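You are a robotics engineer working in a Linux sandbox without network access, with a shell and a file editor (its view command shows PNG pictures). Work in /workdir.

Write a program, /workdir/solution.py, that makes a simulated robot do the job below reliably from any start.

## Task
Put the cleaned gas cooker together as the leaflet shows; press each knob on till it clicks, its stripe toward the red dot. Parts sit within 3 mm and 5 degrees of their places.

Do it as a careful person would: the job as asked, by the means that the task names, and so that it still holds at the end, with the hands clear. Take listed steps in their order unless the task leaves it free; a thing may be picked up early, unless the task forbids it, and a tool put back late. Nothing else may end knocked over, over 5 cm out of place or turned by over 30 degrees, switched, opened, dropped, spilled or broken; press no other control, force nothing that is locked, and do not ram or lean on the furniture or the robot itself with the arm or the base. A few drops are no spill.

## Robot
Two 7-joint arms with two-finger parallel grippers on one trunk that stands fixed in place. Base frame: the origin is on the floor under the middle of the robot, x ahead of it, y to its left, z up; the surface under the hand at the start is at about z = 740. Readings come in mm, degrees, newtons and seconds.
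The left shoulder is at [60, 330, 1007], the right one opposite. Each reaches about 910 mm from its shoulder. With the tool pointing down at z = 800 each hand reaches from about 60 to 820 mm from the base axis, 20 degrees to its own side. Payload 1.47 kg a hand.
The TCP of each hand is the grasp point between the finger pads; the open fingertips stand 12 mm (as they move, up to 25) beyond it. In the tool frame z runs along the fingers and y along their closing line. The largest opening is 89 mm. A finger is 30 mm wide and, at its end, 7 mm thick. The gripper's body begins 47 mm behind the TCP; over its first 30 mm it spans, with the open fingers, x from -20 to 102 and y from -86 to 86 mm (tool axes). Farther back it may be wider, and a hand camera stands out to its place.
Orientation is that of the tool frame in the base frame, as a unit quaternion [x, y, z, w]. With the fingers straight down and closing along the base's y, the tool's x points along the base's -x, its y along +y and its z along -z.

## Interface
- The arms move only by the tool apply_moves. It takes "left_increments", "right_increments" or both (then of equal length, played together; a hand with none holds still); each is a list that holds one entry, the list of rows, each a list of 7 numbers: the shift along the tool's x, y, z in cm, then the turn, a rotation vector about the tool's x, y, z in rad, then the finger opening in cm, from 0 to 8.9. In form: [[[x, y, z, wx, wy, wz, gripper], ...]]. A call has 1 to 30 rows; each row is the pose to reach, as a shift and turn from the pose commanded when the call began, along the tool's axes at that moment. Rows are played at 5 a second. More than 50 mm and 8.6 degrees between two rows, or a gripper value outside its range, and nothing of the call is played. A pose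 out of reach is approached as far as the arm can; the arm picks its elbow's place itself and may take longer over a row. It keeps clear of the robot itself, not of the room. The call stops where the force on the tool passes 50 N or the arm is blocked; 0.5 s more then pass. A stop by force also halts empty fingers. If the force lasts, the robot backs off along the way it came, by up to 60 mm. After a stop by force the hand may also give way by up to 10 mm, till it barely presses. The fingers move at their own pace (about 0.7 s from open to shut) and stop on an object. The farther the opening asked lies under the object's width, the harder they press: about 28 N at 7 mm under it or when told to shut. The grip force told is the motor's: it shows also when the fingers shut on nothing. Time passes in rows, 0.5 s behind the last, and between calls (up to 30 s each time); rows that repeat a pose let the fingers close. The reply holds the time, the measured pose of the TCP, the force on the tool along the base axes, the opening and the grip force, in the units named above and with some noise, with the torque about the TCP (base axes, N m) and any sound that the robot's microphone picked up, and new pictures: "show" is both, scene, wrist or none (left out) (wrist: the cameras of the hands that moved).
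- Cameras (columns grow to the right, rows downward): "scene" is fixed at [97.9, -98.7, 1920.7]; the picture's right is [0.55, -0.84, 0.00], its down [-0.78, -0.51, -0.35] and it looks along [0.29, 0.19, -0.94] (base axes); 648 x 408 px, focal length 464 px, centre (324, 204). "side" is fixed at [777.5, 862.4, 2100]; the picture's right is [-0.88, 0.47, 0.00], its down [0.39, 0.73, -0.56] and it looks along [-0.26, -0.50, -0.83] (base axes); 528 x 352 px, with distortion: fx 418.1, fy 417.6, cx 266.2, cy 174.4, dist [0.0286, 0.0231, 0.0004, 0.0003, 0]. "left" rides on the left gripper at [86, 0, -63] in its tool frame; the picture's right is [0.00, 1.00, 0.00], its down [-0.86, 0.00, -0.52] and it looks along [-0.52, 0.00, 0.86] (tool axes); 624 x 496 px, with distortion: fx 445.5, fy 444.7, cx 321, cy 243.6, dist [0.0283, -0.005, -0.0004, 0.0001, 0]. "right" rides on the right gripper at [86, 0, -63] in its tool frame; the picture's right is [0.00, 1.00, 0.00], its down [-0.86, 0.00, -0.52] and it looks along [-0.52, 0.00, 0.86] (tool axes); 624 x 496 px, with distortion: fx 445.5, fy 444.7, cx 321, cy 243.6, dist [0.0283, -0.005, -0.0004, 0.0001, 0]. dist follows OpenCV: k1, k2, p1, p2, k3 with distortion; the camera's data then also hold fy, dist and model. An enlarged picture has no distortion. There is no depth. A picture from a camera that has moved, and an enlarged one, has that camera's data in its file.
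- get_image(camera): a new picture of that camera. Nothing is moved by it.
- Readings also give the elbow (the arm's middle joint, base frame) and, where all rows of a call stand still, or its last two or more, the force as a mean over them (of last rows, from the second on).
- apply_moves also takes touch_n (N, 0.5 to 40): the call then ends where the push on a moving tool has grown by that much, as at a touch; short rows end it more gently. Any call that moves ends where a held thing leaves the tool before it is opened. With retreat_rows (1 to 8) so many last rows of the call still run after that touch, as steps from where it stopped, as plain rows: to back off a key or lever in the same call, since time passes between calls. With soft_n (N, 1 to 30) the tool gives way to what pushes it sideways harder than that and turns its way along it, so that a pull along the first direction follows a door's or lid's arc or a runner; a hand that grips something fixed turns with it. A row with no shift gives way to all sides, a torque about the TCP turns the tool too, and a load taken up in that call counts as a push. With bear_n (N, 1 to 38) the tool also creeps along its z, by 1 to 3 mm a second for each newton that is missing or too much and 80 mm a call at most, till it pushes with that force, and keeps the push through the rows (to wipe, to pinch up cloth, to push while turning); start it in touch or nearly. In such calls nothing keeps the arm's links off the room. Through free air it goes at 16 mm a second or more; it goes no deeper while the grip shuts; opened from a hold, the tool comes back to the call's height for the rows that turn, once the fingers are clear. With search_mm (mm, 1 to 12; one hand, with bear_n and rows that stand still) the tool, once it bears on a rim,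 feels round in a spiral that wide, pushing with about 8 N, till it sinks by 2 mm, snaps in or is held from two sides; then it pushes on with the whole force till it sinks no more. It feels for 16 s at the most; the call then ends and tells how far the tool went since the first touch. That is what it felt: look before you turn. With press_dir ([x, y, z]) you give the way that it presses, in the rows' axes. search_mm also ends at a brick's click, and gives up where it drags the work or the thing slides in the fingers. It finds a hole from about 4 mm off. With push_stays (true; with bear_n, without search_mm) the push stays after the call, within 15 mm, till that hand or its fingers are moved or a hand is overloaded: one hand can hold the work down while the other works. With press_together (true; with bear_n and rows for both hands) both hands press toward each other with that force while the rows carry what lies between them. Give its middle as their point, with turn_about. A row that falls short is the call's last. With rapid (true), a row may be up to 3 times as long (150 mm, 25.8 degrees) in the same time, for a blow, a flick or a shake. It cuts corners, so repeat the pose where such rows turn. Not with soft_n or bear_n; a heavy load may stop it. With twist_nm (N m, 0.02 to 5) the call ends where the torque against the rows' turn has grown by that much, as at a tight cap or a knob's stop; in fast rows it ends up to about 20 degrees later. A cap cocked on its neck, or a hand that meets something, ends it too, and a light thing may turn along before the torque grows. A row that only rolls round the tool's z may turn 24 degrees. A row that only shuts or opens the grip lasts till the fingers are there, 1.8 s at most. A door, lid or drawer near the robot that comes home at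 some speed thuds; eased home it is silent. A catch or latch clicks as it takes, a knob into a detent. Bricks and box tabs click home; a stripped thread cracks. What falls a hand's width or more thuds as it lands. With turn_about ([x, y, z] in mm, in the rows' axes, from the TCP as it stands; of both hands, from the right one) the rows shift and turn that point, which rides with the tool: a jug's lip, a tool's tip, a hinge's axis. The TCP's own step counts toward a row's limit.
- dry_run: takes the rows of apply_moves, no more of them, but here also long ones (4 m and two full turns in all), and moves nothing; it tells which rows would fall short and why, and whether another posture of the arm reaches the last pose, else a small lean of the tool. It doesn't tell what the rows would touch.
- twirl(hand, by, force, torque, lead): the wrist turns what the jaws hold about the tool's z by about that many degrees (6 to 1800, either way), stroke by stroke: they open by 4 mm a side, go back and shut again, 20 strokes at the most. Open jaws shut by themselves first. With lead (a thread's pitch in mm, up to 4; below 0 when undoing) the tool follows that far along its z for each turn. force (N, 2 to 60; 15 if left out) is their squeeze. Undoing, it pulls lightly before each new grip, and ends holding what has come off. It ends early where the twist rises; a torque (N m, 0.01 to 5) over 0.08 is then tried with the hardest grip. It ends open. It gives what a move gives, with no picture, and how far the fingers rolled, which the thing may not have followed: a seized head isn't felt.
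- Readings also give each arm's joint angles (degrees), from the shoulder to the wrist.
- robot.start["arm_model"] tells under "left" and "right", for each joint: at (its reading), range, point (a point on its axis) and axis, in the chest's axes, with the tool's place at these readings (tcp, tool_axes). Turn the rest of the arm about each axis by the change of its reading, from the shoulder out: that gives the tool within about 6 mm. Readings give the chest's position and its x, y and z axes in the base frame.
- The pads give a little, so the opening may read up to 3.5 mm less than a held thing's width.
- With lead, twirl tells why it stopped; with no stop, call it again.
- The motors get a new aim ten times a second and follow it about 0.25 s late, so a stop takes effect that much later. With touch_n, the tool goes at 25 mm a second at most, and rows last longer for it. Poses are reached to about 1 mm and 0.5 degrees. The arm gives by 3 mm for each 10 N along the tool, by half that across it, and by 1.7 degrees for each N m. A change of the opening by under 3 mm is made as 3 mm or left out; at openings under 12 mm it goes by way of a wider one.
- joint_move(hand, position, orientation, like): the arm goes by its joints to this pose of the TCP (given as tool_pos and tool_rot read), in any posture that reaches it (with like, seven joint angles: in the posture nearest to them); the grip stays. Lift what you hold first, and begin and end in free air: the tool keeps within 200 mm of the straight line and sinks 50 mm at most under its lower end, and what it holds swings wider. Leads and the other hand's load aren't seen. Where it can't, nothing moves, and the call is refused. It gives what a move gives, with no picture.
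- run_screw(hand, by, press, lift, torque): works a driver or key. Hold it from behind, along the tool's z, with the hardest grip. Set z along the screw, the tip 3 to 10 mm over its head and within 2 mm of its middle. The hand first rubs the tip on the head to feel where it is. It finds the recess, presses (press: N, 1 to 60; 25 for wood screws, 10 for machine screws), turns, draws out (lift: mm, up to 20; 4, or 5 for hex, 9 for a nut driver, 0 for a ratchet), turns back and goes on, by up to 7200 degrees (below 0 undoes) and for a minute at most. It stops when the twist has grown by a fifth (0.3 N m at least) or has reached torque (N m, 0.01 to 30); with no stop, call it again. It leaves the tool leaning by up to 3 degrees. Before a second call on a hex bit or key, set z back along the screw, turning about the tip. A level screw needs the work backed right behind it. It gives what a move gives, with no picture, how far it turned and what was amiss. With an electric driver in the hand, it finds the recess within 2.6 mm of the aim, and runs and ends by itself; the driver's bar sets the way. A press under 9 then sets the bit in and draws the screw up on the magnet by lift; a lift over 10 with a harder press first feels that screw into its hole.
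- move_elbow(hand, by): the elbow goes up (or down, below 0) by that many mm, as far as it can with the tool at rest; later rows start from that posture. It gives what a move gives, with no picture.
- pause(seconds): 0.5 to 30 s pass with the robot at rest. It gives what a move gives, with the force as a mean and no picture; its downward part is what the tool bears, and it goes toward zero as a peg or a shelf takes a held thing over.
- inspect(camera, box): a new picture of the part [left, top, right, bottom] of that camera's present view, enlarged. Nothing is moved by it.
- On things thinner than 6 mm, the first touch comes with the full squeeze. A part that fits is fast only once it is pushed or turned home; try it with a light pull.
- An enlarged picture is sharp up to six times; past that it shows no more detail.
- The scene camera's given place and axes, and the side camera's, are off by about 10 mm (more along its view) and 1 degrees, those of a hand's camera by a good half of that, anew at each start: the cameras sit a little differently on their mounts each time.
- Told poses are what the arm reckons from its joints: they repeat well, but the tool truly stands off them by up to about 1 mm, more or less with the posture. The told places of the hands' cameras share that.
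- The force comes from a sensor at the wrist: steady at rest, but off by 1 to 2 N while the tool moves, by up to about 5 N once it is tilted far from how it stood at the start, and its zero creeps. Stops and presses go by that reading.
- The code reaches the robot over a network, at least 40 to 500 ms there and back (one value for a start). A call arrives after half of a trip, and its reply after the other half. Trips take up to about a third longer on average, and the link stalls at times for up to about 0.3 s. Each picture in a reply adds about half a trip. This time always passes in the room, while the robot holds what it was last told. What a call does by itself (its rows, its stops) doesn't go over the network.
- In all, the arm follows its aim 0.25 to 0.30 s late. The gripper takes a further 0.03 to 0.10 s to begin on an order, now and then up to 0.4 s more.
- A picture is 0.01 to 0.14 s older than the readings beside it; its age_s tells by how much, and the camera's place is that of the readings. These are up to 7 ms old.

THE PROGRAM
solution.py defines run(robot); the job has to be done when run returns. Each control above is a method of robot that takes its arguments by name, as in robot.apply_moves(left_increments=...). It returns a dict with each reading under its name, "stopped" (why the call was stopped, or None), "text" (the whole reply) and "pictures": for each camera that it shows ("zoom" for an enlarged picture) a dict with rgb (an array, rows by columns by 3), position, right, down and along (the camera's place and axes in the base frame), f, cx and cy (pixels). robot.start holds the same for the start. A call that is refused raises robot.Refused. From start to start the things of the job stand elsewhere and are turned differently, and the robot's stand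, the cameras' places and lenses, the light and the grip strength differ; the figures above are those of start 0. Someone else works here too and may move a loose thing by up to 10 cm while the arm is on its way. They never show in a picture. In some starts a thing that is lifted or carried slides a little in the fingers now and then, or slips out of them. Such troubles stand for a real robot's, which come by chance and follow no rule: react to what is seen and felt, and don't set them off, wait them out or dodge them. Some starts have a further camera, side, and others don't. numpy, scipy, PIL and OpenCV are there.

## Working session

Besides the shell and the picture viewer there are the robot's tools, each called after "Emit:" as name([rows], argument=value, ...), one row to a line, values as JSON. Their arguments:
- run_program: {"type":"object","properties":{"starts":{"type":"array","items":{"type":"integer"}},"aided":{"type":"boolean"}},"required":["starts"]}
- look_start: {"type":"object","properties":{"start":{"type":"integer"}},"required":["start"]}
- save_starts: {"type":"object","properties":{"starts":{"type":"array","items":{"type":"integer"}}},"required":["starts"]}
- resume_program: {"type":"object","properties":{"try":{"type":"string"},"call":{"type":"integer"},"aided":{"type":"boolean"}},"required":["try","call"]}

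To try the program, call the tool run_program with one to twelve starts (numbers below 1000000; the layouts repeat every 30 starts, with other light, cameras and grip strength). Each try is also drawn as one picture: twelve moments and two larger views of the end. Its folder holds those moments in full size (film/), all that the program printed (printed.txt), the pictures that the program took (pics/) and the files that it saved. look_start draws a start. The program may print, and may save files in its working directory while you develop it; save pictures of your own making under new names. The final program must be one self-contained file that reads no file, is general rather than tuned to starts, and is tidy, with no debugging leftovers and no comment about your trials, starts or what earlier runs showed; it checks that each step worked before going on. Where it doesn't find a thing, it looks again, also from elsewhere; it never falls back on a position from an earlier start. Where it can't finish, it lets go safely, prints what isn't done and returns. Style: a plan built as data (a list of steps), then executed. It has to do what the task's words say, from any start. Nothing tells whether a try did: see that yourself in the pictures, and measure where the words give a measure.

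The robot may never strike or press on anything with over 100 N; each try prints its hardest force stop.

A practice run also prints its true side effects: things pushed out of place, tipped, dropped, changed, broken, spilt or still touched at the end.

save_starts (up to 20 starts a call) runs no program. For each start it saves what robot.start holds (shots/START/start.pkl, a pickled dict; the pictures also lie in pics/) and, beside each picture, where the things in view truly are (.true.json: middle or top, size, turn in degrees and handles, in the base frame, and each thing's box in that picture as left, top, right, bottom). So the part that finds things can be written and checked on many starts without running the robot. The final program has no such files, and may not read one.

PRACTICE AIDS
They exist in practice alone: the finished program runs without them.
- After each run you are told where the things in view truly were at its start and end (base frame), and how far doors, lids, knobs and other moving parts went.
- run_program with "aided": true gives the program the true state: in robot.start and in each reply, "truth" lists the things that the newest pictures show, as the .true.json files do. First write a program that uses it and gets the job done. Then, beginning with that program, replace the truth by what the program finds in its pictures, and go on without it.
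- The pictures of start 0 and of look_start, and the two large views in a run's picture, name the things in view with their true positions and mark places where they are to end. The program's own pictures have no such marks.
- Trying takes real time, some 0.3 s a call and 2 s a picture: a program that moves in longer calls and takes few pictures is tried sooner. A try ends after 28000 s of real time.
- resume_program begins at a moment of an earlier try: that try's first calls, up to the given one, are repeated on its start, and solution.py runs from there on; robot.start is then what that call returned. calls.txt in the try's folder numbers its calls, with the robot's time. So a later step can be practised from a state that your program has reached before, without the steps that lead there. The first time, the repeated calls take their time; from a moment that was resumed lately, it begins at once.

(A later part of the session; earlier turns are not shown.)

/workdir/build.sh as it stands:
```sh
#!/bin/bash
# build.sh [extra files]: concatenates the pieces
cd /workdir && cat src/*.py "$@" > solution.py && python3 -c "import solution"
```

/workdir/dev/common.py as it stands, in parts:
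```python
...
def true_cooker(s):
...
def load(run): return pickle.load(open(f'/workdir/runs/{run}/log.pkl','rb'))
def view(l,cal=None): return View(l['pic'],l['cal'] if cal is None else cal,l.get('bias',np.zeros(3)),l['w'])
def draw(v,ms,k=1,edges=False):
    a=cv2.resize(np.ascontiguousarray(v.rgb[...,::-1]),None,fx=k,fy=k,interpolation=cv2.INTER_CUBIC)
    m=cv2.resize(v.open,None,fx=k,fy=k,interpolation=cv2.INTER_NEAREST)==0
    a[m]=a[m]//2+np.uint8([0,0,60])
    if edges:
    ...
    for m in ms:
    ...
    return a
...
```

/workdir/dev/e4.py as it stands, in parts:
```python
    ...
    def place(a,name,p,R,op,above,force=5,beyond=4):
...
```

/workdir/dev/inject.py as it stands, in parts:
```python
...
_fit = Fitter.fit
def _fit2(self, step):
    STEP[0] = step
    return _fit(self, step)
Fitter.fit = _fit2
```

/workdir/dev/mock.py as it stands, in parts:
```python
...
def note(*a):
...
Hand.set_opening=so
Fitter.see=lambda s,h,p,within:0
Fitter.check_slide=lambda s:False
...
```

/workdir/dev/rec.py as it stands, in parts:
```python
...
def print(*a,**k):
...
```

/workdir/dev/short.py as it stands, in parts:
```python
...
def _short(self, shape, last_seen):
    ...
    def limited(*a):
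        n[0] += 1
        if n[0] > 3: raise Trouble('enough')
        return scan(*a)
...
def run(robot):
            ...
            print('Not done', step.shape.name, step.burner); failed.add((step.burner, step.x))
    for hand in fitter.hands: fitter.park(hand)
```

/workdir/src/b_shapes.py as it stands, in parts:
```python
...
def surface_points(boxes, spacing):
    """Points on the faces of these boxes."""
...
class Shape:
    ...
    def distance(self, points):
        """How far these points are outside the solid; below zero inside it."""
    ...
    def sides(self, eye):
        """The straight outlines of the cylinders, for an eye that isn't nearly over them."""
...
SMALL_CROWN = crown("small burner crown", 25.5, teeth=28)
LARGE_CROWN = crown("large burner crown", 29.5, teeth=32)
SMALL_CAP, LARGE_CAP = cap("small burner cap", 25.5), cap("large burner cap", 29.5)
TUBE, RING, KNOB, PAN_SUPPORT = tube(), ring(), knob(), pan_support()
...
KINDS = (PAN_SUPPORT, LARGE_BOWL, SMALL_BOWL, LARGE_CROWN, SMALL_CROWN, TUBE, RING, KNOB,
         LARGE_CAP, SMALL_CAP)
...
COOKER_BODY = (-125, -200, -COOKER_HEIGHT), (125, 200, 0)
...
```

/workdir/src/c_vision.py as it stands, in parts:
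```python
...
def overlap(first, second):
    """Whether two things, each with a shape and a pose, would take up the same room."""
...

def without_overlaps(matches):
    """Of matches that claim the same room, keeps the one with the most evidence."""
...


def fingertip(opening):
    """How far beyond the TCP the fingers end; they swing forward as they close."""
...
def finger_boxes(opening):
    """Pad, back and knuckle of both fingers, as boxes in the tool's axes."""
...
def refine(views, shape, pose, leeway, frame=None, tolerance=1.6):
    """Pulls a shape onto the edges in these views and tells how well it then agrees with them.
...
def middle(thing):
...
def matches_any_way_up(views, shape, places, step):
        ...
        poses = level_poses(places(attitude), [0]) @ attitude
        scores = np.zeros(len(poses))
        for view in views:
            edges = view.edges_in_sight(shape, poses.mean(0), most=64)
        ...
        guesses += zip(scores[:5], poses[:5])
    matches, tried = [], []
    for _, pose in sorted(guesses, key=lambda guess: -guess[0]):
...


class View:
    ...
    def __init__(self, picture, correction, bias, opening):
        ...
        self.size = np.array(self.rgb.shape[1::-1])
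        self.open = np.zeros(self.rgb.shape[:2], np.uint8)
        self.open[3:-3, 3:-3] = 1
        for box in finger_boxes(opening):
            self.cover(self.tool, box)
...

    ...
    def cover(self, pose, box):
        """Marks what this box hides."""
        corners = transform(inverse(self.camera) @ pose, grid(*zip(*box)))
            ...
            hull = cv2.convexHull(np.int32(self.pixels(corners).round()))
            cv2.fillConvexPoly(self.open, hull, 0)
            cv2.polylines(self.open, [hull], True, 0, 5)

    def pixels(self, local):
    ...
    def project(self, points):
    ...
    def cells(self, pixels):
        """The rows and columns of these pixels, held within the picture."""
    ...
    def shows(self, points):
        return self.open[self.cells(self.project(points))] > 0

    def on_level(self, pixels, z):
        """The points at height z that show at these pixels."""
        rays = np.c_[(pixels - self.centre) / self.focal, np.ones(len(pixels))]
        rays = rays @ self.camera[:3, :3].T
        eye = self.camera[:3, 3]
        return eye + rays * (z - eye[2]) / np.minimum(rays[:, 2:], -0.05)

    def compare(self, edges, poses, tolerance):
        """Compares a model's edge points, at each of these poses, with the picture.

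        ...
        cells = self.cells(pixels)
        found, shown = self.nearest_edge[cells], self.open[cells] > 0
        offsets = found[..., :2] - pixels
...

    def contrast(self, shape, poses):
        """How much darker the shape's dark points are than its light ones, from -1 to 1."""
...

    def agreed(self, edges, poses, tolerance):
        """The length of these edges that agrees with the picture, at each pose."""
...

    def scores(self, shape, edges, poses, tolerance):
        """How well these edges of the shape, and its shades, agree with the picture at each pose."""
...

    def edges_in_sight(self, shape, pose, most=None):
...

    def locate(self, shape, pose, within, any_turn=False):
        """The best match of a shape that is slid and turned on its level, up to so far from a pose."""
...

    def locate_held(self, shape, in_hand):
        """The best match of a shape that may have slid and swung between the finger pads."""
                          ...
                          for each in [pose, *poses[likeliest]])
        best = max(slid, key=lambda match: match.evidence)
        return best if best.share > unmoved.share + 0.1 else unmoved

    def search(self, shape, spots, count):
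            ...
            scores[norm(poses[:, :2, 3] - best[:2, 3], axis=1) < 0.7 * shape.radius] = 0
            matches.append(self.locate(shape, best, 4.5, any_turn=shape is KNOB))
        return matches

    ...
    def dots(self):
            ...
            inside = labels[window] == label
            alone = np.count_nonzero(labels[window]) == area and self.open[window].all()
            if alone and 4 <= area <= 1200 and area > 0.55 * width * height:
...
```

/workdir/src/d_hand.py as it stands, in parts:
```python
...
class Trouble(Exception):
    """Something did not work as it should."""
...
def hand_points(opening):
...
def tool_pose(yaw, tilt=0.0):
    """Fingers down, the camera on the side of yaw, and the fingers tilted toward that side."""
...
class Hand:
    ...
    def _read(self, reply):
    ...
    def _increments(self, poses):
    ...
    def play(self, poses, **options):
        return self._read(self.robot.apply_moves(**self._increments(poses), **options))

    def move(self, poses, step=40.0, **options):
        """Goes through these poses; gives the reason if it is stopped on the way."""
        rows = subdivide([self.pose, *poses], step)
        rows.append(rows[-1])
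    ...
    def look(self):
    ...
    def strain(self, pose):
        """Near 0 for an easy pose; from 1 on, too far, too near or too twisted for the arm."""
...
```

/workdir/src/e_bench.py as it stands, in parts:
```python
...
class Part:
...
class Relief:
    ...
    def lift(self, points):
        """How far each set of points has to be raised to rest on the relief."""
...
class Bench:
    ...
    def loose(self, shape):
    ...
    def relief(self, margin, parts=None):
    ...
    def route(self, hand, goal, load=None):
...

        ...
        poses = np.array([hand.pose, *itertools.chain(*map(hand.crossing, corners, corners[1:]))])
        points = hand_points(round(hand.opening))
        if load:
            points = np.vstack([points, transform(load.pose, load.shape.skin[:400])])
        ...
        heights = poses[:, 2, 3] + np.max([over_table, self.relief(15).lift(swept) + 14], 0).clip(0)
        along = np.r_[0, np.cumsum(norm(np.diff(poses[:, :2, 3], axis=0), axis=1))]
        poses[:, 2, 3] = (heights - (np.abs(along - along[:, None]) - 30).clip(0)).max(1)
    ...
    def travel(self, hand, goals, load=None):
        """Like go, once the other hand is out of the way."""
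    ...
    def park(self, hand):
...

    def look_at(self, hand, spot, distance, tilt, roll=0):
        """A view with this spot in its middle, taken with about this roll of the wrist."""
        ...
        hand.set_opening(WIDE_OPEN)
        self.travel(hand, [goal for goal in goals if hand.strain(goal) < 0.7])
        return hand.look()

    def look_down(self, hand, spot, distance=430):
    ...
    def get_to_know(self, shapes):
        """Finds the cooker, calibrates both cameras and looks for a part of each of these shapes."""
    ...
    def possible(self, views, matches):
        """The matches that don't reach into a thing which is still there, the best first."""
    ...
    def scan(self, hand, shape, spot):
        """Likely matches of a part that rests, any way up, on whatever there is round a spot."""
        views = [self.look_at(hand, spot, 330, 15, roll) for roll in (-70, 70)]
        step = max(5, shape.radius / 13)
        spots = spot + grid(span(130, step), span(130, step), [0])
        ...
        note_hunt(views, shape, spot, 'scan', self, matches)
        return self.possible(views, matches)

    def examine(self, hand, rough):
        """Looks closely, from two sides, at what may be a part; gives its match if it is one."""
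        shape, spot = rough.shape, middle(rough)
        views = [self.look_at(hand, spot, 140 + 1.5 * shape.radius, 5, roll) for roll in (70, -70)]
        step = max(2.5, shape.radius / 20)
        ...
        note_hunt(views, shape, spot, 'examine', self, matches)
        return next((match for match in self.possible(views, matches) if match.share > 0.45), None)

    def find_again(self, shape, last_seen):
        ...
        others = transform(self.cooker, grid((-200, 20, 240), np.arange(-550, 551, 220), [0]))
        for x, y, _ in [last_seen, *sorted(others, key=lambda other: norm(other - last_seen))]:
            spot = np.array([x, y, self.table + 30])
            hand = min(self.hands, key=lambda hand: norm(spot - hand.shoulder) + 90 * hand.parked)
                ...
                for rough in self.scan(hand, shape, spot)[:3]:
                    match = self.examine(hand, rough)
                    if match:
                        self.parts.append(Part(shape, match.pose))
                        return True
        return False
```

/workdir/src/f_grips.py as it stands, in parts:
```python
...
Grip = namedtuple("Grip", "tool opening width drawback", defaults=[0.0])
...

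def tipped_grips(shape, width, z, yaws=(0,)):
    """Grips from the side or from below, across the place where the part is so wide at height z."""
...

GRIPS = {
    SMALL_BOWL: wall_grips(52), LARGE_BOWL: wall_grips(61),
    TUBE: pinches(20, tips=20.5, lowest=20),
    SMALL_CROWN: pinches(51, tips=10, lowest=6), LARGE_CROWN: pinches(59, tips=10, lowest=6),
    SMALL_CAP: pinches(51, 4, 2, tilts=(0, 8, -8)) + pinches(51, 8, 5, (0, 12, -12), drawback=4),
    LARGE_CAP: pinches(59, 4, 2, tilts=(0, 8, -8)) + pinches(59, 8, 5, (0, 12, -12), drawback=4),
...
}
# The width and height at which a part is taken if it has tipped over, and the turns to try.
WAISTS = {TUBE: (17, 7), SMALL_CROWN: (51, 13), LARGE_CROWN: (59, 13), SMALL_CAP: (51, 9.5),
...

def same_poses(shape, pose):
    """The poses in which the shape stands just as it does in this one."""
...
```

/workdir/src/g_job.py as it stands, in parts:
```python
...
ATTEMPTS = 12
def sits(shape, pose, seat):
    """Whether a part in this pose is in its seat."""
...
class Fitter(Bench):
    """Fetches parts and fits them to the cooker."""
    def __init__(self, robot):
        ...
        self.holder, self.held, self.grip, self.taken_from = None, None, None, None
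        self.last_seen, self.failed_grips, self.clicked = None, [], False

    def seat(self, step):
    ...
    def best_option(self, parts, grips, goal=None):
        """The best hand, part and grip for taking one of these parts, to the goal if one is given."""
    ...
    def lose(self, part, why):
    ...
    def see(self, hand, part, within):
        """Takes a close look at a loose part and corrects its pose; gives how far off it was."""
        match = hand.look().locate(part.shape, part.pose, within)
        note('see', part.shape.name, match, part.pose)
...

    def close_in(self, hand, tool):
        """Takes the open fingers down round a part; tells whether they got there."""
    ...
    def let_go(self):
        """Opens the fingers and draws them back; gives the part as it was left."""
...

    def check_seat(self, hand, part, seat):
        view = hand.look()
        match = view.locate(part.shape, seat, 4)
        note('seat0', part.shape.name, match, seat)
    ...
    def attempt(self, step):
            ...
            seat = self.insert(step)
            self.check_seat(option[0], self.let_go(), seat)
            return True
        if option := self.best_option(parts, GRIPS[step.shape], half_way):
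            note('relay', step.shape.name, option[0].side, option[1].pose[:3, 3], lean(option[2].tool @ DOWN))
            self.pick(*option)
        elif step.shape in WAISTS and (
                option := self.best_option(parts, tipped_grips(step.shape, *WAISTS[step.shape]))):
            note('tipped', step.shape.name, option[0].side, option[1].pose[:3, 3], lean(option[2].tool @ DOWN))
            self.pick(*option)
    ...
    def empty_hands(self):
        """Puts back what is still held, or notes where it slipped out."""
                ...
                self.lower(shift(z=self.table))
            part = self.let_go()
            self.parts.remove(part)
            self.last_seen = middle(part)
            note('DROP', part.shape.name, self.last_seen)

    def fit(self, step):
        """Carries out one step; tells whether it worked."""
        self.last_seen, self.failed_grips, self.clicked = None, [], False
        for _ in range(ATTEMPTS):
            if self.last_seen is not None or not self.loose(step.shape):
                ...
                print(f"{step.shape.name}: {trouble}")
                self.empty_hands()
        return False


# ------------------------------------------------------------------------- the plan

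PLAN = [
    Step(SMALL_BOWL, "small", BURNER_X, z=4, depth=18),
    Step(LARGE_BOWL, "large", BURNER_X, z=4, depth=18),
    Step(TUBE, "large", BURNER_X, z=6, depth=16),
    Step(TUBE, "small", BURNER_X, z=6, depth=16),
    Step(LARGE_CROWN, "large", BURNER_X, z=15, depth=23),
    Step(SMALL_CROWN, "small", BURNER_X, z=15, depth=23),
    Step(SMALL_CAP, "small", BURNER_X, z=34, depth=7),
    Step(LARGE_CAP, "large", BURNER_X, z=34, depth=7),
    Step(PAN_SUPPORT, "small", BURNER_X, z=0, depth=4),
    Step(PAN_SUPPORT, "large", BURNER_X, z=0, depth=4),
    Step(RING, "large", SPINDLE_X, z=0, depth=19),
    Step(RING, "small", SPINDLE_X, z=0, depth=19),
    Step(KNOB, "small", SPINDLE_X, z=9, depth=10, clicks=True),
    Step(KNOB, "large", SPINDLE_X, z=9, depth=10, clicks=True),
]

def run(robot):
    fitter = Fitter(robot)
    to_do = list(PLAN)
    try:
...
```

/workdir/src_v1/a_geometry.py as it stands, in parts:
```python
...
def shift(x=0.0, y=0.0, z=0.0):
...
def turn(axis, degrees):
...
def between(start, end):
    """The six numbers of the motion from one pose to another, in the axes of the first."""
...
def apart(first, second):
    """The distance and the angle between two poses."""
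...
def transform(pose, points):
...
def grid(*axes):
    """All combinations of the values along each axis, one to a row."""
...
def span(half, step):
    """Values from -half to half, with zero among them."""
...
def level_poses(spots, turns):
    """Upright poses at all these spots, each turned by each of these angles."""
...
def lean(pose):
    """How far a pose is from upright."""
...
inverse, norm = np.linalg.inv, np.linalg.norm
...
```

View /workdir/start0/pics/000_scene.png

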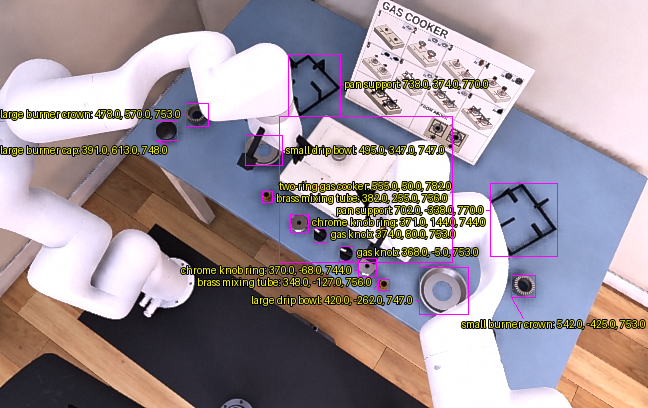

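```bash
cd /workdir && cat > dev/t6.py <<'EOF'
from common import *
SH={s.name:s for s in KINDS}
for run in sys.argv[1:]:
    out=[]
    for i,l in enumerate(load(run)):
        for name,pose,exp,tag in l.get('matches',[]):
            if name!='knob' or tag=='seat1': continue
            v=view(l)
            out.append(f"{i}{tag[:3]} {v.contrast(KNOB,pose):.2f}/{v.contrast(KNOB,pose@turn('z',180)):.2f}")
    print(run,*out,sep='  ')
EOF
cd dev && python3 t6.py 014_start0 014_start1 014_start2 014_start3 015_start1 015_start2
cat > t7.py <<'EOF'
from common import *
SH={s.name:s for s in KINDS}
for run in sys.argv[1:]:
    for i,l in enumerate(load(run)):
        for name,pose,exp,tag in l.get('matches',[]):
            if 'cap' not in name or tag not in('see','seat0'): continue
            v=view(l);s=SH[name]
            a=v.locate(s,exp,5)
            ms=[refine([v],s,exp@shift(*d),[3,3,0,0,0,0],tolerance=1.0) for d in grid(span(3,1.5),span(3,1.5),[0])]
            b=max(ms,key=lambda m:m.evidence)
            c=refine([v],s,b.pose,[1,1,1,3,3,0])
            print(run,i,tag,between(exp,a.pose)[:2],round(a.share,2),'|',between(exp,b.pose)[:2],round(b.share,2),'| lean',round(lean(c.pose),1),round(c.share,2), round(float(v.contrast(s,a.pose)),2))
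EOF
python3 t7.py 014_start0 014_start1 015_start1 015_start2
```

```text
014_start0  85see 0.76/-0.04  86see 0.65/-0.09  87hel 0.52/0.56  88hel 0.55/0.56  89sea 0.51/0.16  90see 0.76/0.01  91see 0.70/-0.18  92hel 0.74/0.23  93hel 0.80/0.35  94hel 0.62/0.60  95sea 0.45/0.24
014_start1  76see 0.87/-0.13  77see 0.76/-0.34  78hel 0.50/0.56  79sea 0.54/0.20  80see 0.82/-0.09  81see 0.72/-0.16  82hel 0.37/0.54  83sea 0.47/0.22
014_start2  70see 0.85/-0.15  71see 0.74/-0.28  72hel 0.52/0.55  73sea 0.59/0.26  74see 0.65/0.01  75see 0.46/0.02  76hel 0.51/0.59  77sea 0.65/0.34
014_start3  95see 0.86/-0.13  96see 0.76/-0.34  97hel 0.55/0.57  98hel 0.55/0.44  99hel 0.55/0.52  100sea 0.62/0.29  101see 0.83/-0.13  102see 0.73/-0.32  103hel 0.49/0.54  104hel 0.51/0.46  105hel 0.62/0.49  106sea 0.53/0.30
015_start1  152see 0.74/-0.04  153see 0.70/-0.14  158see 0.87/-0.17  159see 0.78/-0.23  160hel 0.40/0.56  161sea 0.44/0.23
015_start2  97see 0.81/-0.17  98see 0.73/-0.24  99hel 0.51/0.57  100sea 0.63/0.30  101see 0.63/0.03  102see 0.45/0.06  107see 0.86/0.86  108see 0.82/0.81  109hel 0.80/0.80  110off 0.51/0.53  111hel 0.27/0.79  112see 0.24/0.74  113see 0.14/0.66  114hel 0.30/0.82  115hel 0.36/0.77  116hel 0.31/0.73  117hel 0.28/0.82  118hel 0.25/0.83  119hel 0.25/0.76  120see 0.20/0.81  121see 0.47/0.75  126see 0.77/0.27  127see 0.64/0.21  128hel 0.73/0.30  129sea 0.82/0.25
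014_start0 49 see [0.34 0.49] 0.8 | [0.34 0.5 ] 0.8 | lean 0.4 0.84 0.24
014_start0 50 see [-0.17 -0.12] 0.82 | [-0.17 -0.12] 0.82 | lean 0.5 0.85 0.22
014_start0 54 see [0.05 0.39] 0.75 | [0.04 0.39] 0.76 | lean 1.0 0.8 0.46
014_start0 55 see [-0.12  0.32] 0.82 | [-0.13  0.33] 0.82 | lean 0.7 0.83 0.42
014_start0 58 seat0 [0.52 0.82] 0.66 | [0.53 0.81] 0.66 | lean 0.4 0.65 0.48
014_start0 59 see [-0.29  0.31] 0.73 | [-0.29  0.31] 0.73 | lean 0.3 0.76 0.22
014_start0 60 see [-0.26 -0.17] 0.74 | [-0.26 -0.17] 0.75 | lean 0.4 0.75 0.12
014_start0 64 see [-0.13 -0.02] 0.76 | [-0.13 -0.01] 0.76 | lean 0.4 0.77 0.28
014_start0 65 see [-0.16  0.01] 0.76 | [-0.16  0.01] 0.77 | lean 0.3 0.76 0.21
014_start0 68 seat0 [-0.02 -0.69] 0.63 | [-0.03 -0.7 ] 0.64 | lean 0.6 0.68 0.51
014_start1 47 see [-0.53  0.6 ] 0.72 | [-0.54  0.59] 0.73 | lean 0.8 0.72 0.13
014_start1 48 see [ 0.07 -0.03] 0.7 | [ 0.08 -0.05] 0.7 | lean 0.7 0.71 0.14
014_start1 50 see [0.14 0.75] 0.84 | [0.14 0.75] 0.83 | lean 0.3 0.85 0.64
014_start1 51 see [ 0.15 -0.05] 0.87 | [ 0.15 -0.07] 0.86 | lean 0.4 0.87 0.63
014_start1 54 seat0 [ 0.15 -0.16] 0.65 | [ 0.15 -0.2 ] 0.66 | lean 0.5 0.64 0.34
014_start1 55 see [ 0.11 -0.01] 0.81 | [ 0.11 -0.01] 0.81 | lean 0.1 0.82 0.14
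014_start1 56 see [-0.37  0.01] 0.71 | [-0.37  0.01] 0.72 | lean 0.6 0.74 0.06
014_start1 59 seat0 [-0.1   0.09] 0.71 | [-0.11  0.01] 0.72 | lean 0.2 0.75 0.52
015_start1 54 see [-0.36  0.44] 0.73 | [-0.36  0.45] 0.73 | lean 1.0 0.74 0.12
015_start1 55 see [-0.    0.07] 0.69 | [-0.09 -0.01] 0.69 | lean 0.4 0.68 0.17
015_start1 57 see [-0.67  0.58] 0.81 | [-0.67  0.58] 0.81 | lean 0.3 0.86 0.65
015_start1 58 see [-2.49 -1.06] 0.83 | [-2.49 -1.06] 0.83 | lean 0.5 0.84 0.61
015_start1 59 see [-0.25  0.06] 0.79 | [-0.26  0.01] 0.8 | lean 0.3 0.82 0.65
015_start1 60 see [0.06 0.17] 0.81 | [0.06 0.15] 0.84 | lean 0.2 0.84 0.63
015_start1 65 see [-0.34  0.39] 0.72 | [-1.11  0.38] 0.79 | lean 52.8 0.78 0.55
015_start1 66 see [ 0.06 -0.13] 0.76 | [-0.82 -0.11] 0.78 | lean 52.9 0.77 0.34
015_start1 68 seat0 [0.29 0.38] 0.68 | [0.29 0.37] 0.68 | lean 0.7 0.68 0.36
015_start1 69 see [0.18 0.02] 0.83 | [0.18 0.  ] 0.83 | lean 0.4 0.84 0.13
015_start1 70 see [ 0.29 -0.11] 0.77 | [ 0.29 -0.11] 0.77 | lean 0.7 0.8 0.06
015_start1 75 see [-0.14  0.32] 0.81 | [-0.15  0.32] 0.81 | lean 0.3 0.81 0.2
015_start1 76 see [-0.07  0.01] 0.63 | [-0.04  0.01] 0.63 | lean 0.8 0.69 0.06
015_start1 78 seat0 [-1.79  1.  ] 0.55 | [1.01 0.36] 0.67 | lean 0.1 0.72 0.57
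015_start2 65 see [0.75 0.42] 0.79 | [0.75 0.43] 0.79 | lean 0.6 0.81 0.26
015_start2 66 see [0.14 0.1 ] 0.78 | [0.14 0.09] 0.79 | lean 0.6 0.83 0.12
015_start2 68 seat0 [ 0.62 -0.18] 0.65 | [ 0.49 -0.24] 0.66 | lean 1.0 0.75 0.5
```

```bash
cd /workdir && python3 - <<'EOF'
import re
p='src/c_vision.py';s=open(p).read()
old=s[s.index("    def locate(self, shape, pose, within, any_turn=False):"):s.index("    def locate_held(")]
new='''    def locate(self, shape, pose, within, any_turn=False, tries=8):
        """The best match of a shape that is slid and turned on its level, up to so far from a pose."""
        step = max(1.5, within / 8)
        half_turn = shape.period / 2 if any_turn else min(shape.period / 2, 8)
        spots = pose[:3, 3] + grid(span(within, step), span(within, step), [0])
        poses = level_poses(spots, span(half_turn, np.degrees(step / shape.radius)))
        poses = poses @ shift(*-pose[:3, 3]) @ pose
        scores = self.scores(shape, self.edges_in_sight(shape, pose), poses, 0.7 * step)
        return best_of(refine([self], shape, each, [3, 3, 0, 0, 0, 10 * bool(shape.period)], None, width)
                       for each, width in zip(poses[np.argsort(-scores)], [step] + [1] * (tries - 1)))

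'''
s=s.replace(old,new)
s=s.replace('''def without_overlaps(matches):''','''def best_of(matches):
    return max(matches, key=lambda match: match.evidence, default=None)


def without_overlaps(matches):''')
s=s.replace("        best = max(slid, key=lambda match: match.evidence)\n","        best = best_of(slid)\n")
s=s.replace("self.locate(shape, best, 4.5, any_turn=shape is KNOB))","self.locate(shape, best, 4.5, any_turn=shape is KNOB, tries=1))")
open(p,'w').write(s)
EOF
cd dev && time python3 t5.py 014_start0 014_start1 014_start2 014_start3 015_start1 | cut -c1-200
```

```text
014_start0 92 held knob 0.87 vs old [ -3.85  -0.15 -11.17  -1.06   6.3   -1.57] vs expected [-0.27  0.4  -1.22  0.15 -1.89 -1.17]
014_start0 93 held knob 0.84 vs old [-2.94 -0.08 -9.11 -1.56  8.75 -2.93] vs expected [ -3.94  -0.08 -11.02  -0.68   7.67  -1.23]
014_start0 94 held knob 0.66 vs old [ 0.01  0.09  0.58  0.23  3.09 -0.27] vs expected [-3.07 -0.05 -9.31 -0.22  8.42 -0.38]
014_start1 78 held knob 0.82 vs old [0.59 0.   1.6  0.11 2.89 0.43] vs expected [-0.15  0.12  0.56 -0.05  0.87 -0.14]
014_start3 38 see large burner crown 0.06 vs old [-3.36  6.9   0.    0.    0.    6.14] vs expected [-6.7  16.22  0.    0.    0.    4.1 ]
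014_start3 67 seat0 large burner cap 0.54 vs old [-1.37 -0.11  0.    0.    0.   -0.  ] vs expected [ 1.22 -0.5   0.    0.    0.   -0.  ]
014_start3 83 held pan support 0.62 vs old [-0.92 -0.63  0.55  0.88 -0.51  0.37] vs expected [ 0.32 -0.04  0.59 -0.09 -0.65  0.33]
014_start3 88 held knob ring 0.68 vs old [ 1.1   0.06  0.9  -0.08 -0.94 -0.01] vs expected [ 0.83 -0.15  0.99  0.14  0.08 -0.02]
014_start3 97 held knob 0.92 vs old [ 0.58 -0.04  1.74  0.04  3.44  0.36] vs expected [ 0.11 -0.09  0.79 -0.28  0.74  0.03]
014_start3 98 held knob 0.65 vs old [0.22 0.02 1.32 0.13 3.05 0.23] vs expected [ 0.35 -0.09  0.77 -0.26  0.18  0.03]
014_start3 99 held knob 0.67 vs old [ 0.41 -0.01  1.46  0.2   1.67  0.62] vs expected [ 0.46 -0.13  0.94 -0.27  0.35  0.25]
014_start3 105 held knob 0.62 vs old [ 2.4  -0.08  4.05 -0.13  4.42  0.44] vs expected [ 1.43 -0.06  0.84 -0.21 -5.61  0.04]
015_start1 57 see small burner cap 0.81 vs old [-2.65 -0.84  0.    0.    0.    0.  ] vs expected [-0.67  0.58  0.    0.    0.    0.  ]
015_start1 78 seat0 large burner cap 0.66 vs old [ 2.74 -0.54  0.    0.    0.    0.  ] vs expected [0.95 0.46 0.   0.   0.   0.  ]
015_start1 119 see knob ring 0.25 vs old [-0.86  9.04 -0.25  0.    0.   -0.  ] vs expected [ 0.57 -4.49 -0.97  0.    0.   -0.  ]
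015_start1 142 see knob ring 0.25 vs old [-0.13 -5.46  0.64  0.   -0.   -0.  ] vs expected [-0.55  8.03  2.65  0.   -0.   -0.  ]
015_start1 147 see knob ring 0.14 vs old [-1.22 15.46  2.65  0.    0.   -0.  ] vs expected [ -0.24   2.96 -11.93   0.     0.    -0.  ]
('held', 'bowl') 9 [0.66 0.81]
('held', 'cap') 20 [0.64 0.79]
('held', 'crown') 14 [0.8  0.83]
('held', 'knob') 16 [0.62 0.83]
('held', 'ring') 11 [0.62 0.78]
('held', 'support') 12 [0.52 0.61]
('held', 'tube') 10 [0.74 0.79]
('seat0', 'bowl') 9 [0.66 0.7 ]
('seat0', 'cap') 10 [0.54 0.66]
('seat0', 'crown') 10 [0.8  0.88]
('seat0', 'knob') 9 [0.58 0.65]
('seat0', 'ring') 9 [0.58 0.63]
('seat0', 'support') 10 [0.57 0.62]
('seat0', 'tube') 10 [0.71 0.76]
('see', 'bowl') 20 [0.74 0.81]
('see', 'cap') 38 [0.63 0.77]
('see', 'crown') 23 [0.06 0.87]
('see', 'knob') 20 [0.63 0.74]
('see', 'ring') 23 [0.14 0.79]
('see', 'support') 22 [0.55 0.66]
('see', 'tube') 22 [0.73 0.81]
real	1m14.900s
user	1m22.077s
sys	0m0.883s
```

```bash
cd /workdir && cp -r src src_v2 && python3 - <<'EOF'
def edit(p,*pairs):
    s=open(p).read()
    for a,b in pairs:
        if isinstance(a,tuple): a=s[s.index(a[0]):s.index(a[1])]
        assert s.count(a)==1,(p,a,s.count(a))
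        s=s.replace(a,b)
    open(p,'w').write(s)
edit('src/c_vision.py',
(("        scores = np.zeros(len(poses))\n","    matches, tried = [], []"),
'''        scores = sum(view.agreed(view.edges_in_sight(shape, poses.mean(0), most=64), poses,
                                 0.7 * step, toll=0.25) for view in views)
        guesses += [(scores[best], poses[best]) for best in np.argsort(-scores)[:5]]
'''),
('''        self.open = np.zeros(self.rgb.shape[:2], np.uint8)
        self.open[3:-3, 3:-3] = 1
''','''        self.sight = np.zeros(self.rgb.shape[:2], np.float32)
        self.sight[3:-3, 3:-3] = 9999
'''),
('''        """Marks what this box hides."""''','''        """Leaves out the part of the picture that this box takes up."""'''),
('''            cv2.fillConvexPoly(self.open, hull, 0)
            cv2.polylines(self.open, [hull], True, 0, 5)
''','''            cv2.fillConvexPoly(self.sight, hull, 0)
            cv2.polylines(self.sight, [hull], True, 0, 5)

    def block(self, pose, box):
        """Ends the lines of sight at this box."""
        rays = self.rays(grid(*map(range, self.sight.shape))[:, ::-1]) @ pose[:3, :3]
        depths = (np.array(box) - transform(inverse(pose), self.camera[:3, 3]))[:, None] / (rays + 1e-9)
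        enters, leaves = depths.min(0).max(1), depths.max(0).min(1)
        ends = np.where((0 < enters) & (enters < leaves), enters + 3, np.inf)
        self.sight = np.minimum(self.sight, np.float32(ends).reshape(self.sight.shape))
'''),
("        return self.open[self.cells(self.project(points))] > 0\n",
'''        return self.sight[self.cells(self.project(points))] > 0

    def rays(self, pixels):
        return np.c_[(pixels - self.centre) / self.focal, np.ones(len(pixels))] @ self.camera[:3, :3].T
'''),
('''        rays = np.c_[(pixels - self.centre) / self.focal, np.ones(len(pixels))]
        rays = rays @ self.camera[:3, :3].T
        eye = self.camera[:3, 3]
''','''        rays, eye = self.rays(pixels), self.camera[:3, 3]
'''),
("self.nearest_edge[cells], self.open[cells] > 0","self.nearest_edge[cells], self.sight[cells] > points[..., 2].clip(1)"),
(("    def agreed(self","    def scores(self"),
'''    def agreed(self, edges, poses, tolerance, toll=0.0):
        """The length of these edges that agrees at each pose, less a share of the length that shows."""
        batches = np.array_split(poses, 1 + len(poses) * len(edges) // 50000)
        results = (self.compare(edges, batch, tolerance)[:2] for batch in batches)
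        return np.vstack([fits - toll * shown for fits, shown in results]) @ norm(edges[:, 3:], axis=1)

'''),
("self.open[window].all()","self.sight[window].all()"),
)
edit('src/d_hand.py',
('''        return self._read(self.robot.apply_moves(**self._increments(poses), **options))
''','''        try:
            return self._read(self.robot.apply_moves(**self._increments(poses), **options))
        except self.robot.Refused as refusal:
            raise Trouble(f"a move was refused ({refusal})") from refusal
'''))
edit('src/e_bench.py',
(("        points = hand_points(round(hand.opening))\n","        along = np.r_[0,"),
'''        bodies, lifts = [(hand_points(round(hand.opening)), 15)], [np.zeros(len(poses))]
        if load:
            bodies.append((transform(load.pose, load.shape.skin[:400]), 7))
            poses[1:-1, 2, 3] = poses[:, 2, 3].min()
        for points, margin in bodies:
            swept = np.array([transform(pose, points) for pose in poses])
            lifts += [self.table + (36 if load else 72) - swept[..., 2].min(1),
                      self.relief(margin).lift(swept) + 14]
        heights = poses[:, 2, 3] + np.max(lifts, 0)
'''),
('''        self.travel(hand, [goal for goal in goals if hand.strain(goal) < 0.7])
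        return hand.look()
''','''        self.travel(hand, [goal for goal in goals if hand.strain(goal) < 0.7])
        return self.look(hand)
'''),
('''    def look_at(self, hand''','''    def look(self, hand):
        view = hand.look()
        if self.cooker is not None:
            view.block(self.cooker, COOKER_BODY)
        return view

    def look_at(self, hand'''),
("for roll in (-70, 70)]\n        step = max(5,","for roll in (-105, 105)]\n        step = max(5,"),
('''        return self.possible(views, matches)

''','''        return [match for match in self.possible(views, matches)
                if not any(overlap(match, part) for part in self.loose(shape))]

'''),
('''from two sides, at what may be a part; gives its match if it is one."""''','''from three sides, at what may be a part; gives its best match, if any."""'''),
("for roll in (70, -70)]","for roll in (115, 0, -115)]"),
("        return next((match for match in self.possible(views, matches) if match.share > 0.45), None)\n","        return self.possible(views, matches)[:1]\n"),
('''        for x, y, _ in [last_seen, *sorted(others, key=lambda other: norm(other - last_seen))]:
''','''        found, spots = [], [last_seen, *sorted(others, key=lambda other: norm(other - last_seen))]
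        for number, (x, y, _) in enumerate(spots):
'''),
('''                    match = self.examine(hand, rough)
                    if match:
                        self.parts.append(Part(shape, match.pose))
                        return True
''','''                    found += self.examine(hand, rough)
                    if any(match.share > 0.6 for match in found):
                        break
            best = max(found, key=lambda match: match.share, default=None)
            if best and best.share > max(0.42, 0.52 - 0.04 * number):
                self.parts.append(Part(shape, best.pose))
                return True
'''),
)
edit('src/f_grips.py',
(("def tipped_grips(","GRIPS = {"),''),
(("# The width and height at which a part is taken if","def same_poses"),
'''# The width and height at which a part is taken if it has tipped over or stands in a tight place.
WAISTS = {TUBE: (17, 7), SMALL_CROWN: (51, 13), LARGE_CROWN: (59, 13), SMALL_CAP: (51, 9.5),
          LARGE_CAP: (59, 9.5), RING: (48, 2.8), KNOB: (35.6, 5.5)}


@functools.cache
def waist_grips(shape):
    """Grips across the shape's waist, from all sides."""
    if shape not in WAISTS:
        return []
    (width, z), grips = WAISTS[shape], []
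    fingers = surface_points(finger_boxes(width + 1), 2)
    yaws = range(0, 360, 30) if shape is KNOB else [0]
    for yaw, tilt, beyond, aside in itertools.product(yaws, range(0, 360, 15), (8, 4.2), span(11, 5.5)):
        tool = shift(z=z) @ tool_pose(yaw, tilt) @ shift(aside, 0, beyond - fingertip(width))
        if shape.distance(transform(tool, fingers)).min() > 0.2:
            grips.append(Grip(tool, width + 13, width, 6 + abs(aside) / 5 - beyond / 3))
    return grips


'''))
edit('src/g_job.py',
(("        match = hand.look().locate(part.shape, part.pose, within)","    def close_in"),
'''        view = self.look(hand)
        match = view.locate(part.shape, part.pose, within)
        note('see', part.shape.name, match, part.pose)
        if match.share < 0.35:
            self.lose(part, "it is not where it was seen")
        off, part.pose = apart(part.pose, match.pose)[0], match.pose
        other_way_round = part.pose @ turn("z", 180)
        if view.contrast(part.shape, other_way_round) > view.contrast(part.shape, part.pose) + 0.25:
            part.pose = other_way_round
            raise Trouble("it lies the other way round")
        return off

'''),
('''    def check_seat(self, hand, part, seat):
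        view = hand.look()
''','''    def check_seat(self, view, part, seat):
'''),
("            self.check_seat(option[0], self.let_go(), seat)\n","            part = self.let_go()\n            self.check_seat(option[0].look(), part, seat)\n"),
("        if option := self.best_option(parts, GRIPS[step.shape], half_way):","        if option := self.best_option(parts, GRIPS[step.shape] + waist_grips(step.shape), half_way):"),
('''        elif step.shape in WAISTS and (
                option := self.best_option(parts, tipped_grips(step.shape, *WAISTS[step.shape]))):
''','''        elif option := self.best_option(parts, waist_grips(step.shape)):
'''),
(("    def fit(self, step):","        for _ in range(ATTEMPTS)"),
'''    def fit(self, step):
        """Carries out one step; tells whether it worked."""
        self.last_seen, self.failed_grips, self.clicked = None, [], False
'''),
('''                self.empty_hands()
        return False
''','''                self.empty_hands()
        return False

    def still_holds(self, step):
        """Looks at a fitted part once more, and fits it again if it has been disturbed."""
        seat = self.seat(step)
        part = next(part for part in self.parts if sits(step.shape, part.pose, seat) and part.shape is step.shape)
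        hand = min(self.hands, key=lambda hand: norm(middle(part) - hand.shoulder))
        try:
            self.check_seat(self.look_at(hand, middle(part), 150 + part.shape.radius, 15), part, part.pose)
        except Trouble as trouble:
            print(f"{step.shape.name}: {trouble}")
            return part in self.parts or self.fit(step, self.last_seen)
        return True

    def stand_clear(self):
        for hand in self.hands:
            with contextlib.suppress(Trouble):
                self.empty_hands()
                self.park(hand)
'''),
("    def fit(self, step):","    def fit(self, step, last_seen=None):"),
("self.last_seen, self.failed_grips, self.clicked = None, [], False\n        for _ in","self.last_seen, self.failed_grips, self.clicked = last_seen, [], False\n        for _ in"),
)
s=open('src/g_job.py').read()
s=s[:s.index("\n\ndef run(robot):")]+'''LAST_CHECKS = [step for burner in ("large", "small") for step in PLAN
               if step.burner == burner and step.shape in (SMALL_CAP, LARGE_CAP, PAN_SUPPORT)]


def run(robot):
    fitter, to_do = Fitter(robot), list(PLAN)
    try:
        fitter.get_to_know([step.shape for step in PLAN])
        while to_do and fitter.fit(to_do[0]):
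            to_do.pop(0)
        to_do = to_do or [step for step in LAST_CHECKS if not fitter.still_holds(step)]
    except Trouble as trouble:
        print(f"Stopped: {trouble}")
    fitter.stand_clear()
    for step in to_do:
        print(f"Not done: the {step.shape.name} of the {step.burner} burner")
'''
open('src/g_job.py','w').write(s)
edit('dev/common.py',("cv2.resize(v.open,None","cv2.resize(v.sight,None"))
edit('dev/inject.py',("def _fit2(self, step):","def _fit2(self, step, *a):"),("return _fit(self, step)","return _fit(self, step, *a)"))
edit('dev/mock.py',("Fitter.see=","Hand.look=lambda s:None\nFitter.see="))
s=open('dev/short.py').read()
s=s[:s.index("    for hand in fitter.hands: fitter.park(hand)")]+'''    if not failed: print('last checks', [fitter.still_holds(step) for step in LAST_CHECKS])
    fitter.stand_clear()
'''
open('dev/short.py','w').write(s.replace("n[0] > 3","n[0] > 4"))
EOF
cd dev && python3 - <<'EOF'
from common import *
for s in WAISTS:
    t=time.time();print(s.name,len(waist_grips(s)),round(time.time()-t,1))
L=load('015_start1');v=view(L[118]);t=time.time();v.block(true_cooker(1),COOKER_BODY);print(time.time()-t,np.unique(v.sight.round(-2)))
EOF
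time python3 mock.py "range(20)"
```

```text
mixing tube 46 0.2
small burner crown 240 0.2
large burner crown 240 0.2
small burner cap 240 0.2
large burner cap 240 0.2
knob ring 240 0.2
knob 2880 2.7
0.0517115592956543 [    0.   100.   200. 10000.]
0 ok relays 0 failed routes 0 9
1 ok relays 1 failed routes 0 18
2 ok relays 0 failed routes 0 11
3 ok relays 1 failed routes 0 24
4 ok relays 1 failed routes 0 29
5 ok relays 0 failed routes 0 12
6 ok relays 0 failed routes 0 14
7 ok relays 0 failed routes 0 15
8 ok relays 0 failed routes 0 13
9 ok relays 0 failed routes 0 16
10 ok relays 0 failed routes 0 11
11 ok relays 0 failed routes 0 13
12 ok relays 0 failed routes 0 14
13 ok relays 0 failed routes 0 14
14 ok relays 1 failed routes 0 27
15 ok relays 0 failed routes 0 14
16 ok relays 1 failed routes 0 23
17 ok relays 0 failed routes 0 12
18 ok relays 0 failed routes 0 14
19 ok relays 0 failed routes 0 12
real	5m15.545s
user	5m15.358s
sys	0m0.110s
```

```bash
cd /workdir && ./build.sh dev/short.py dev/rec.py
```

```text
(no output)
```

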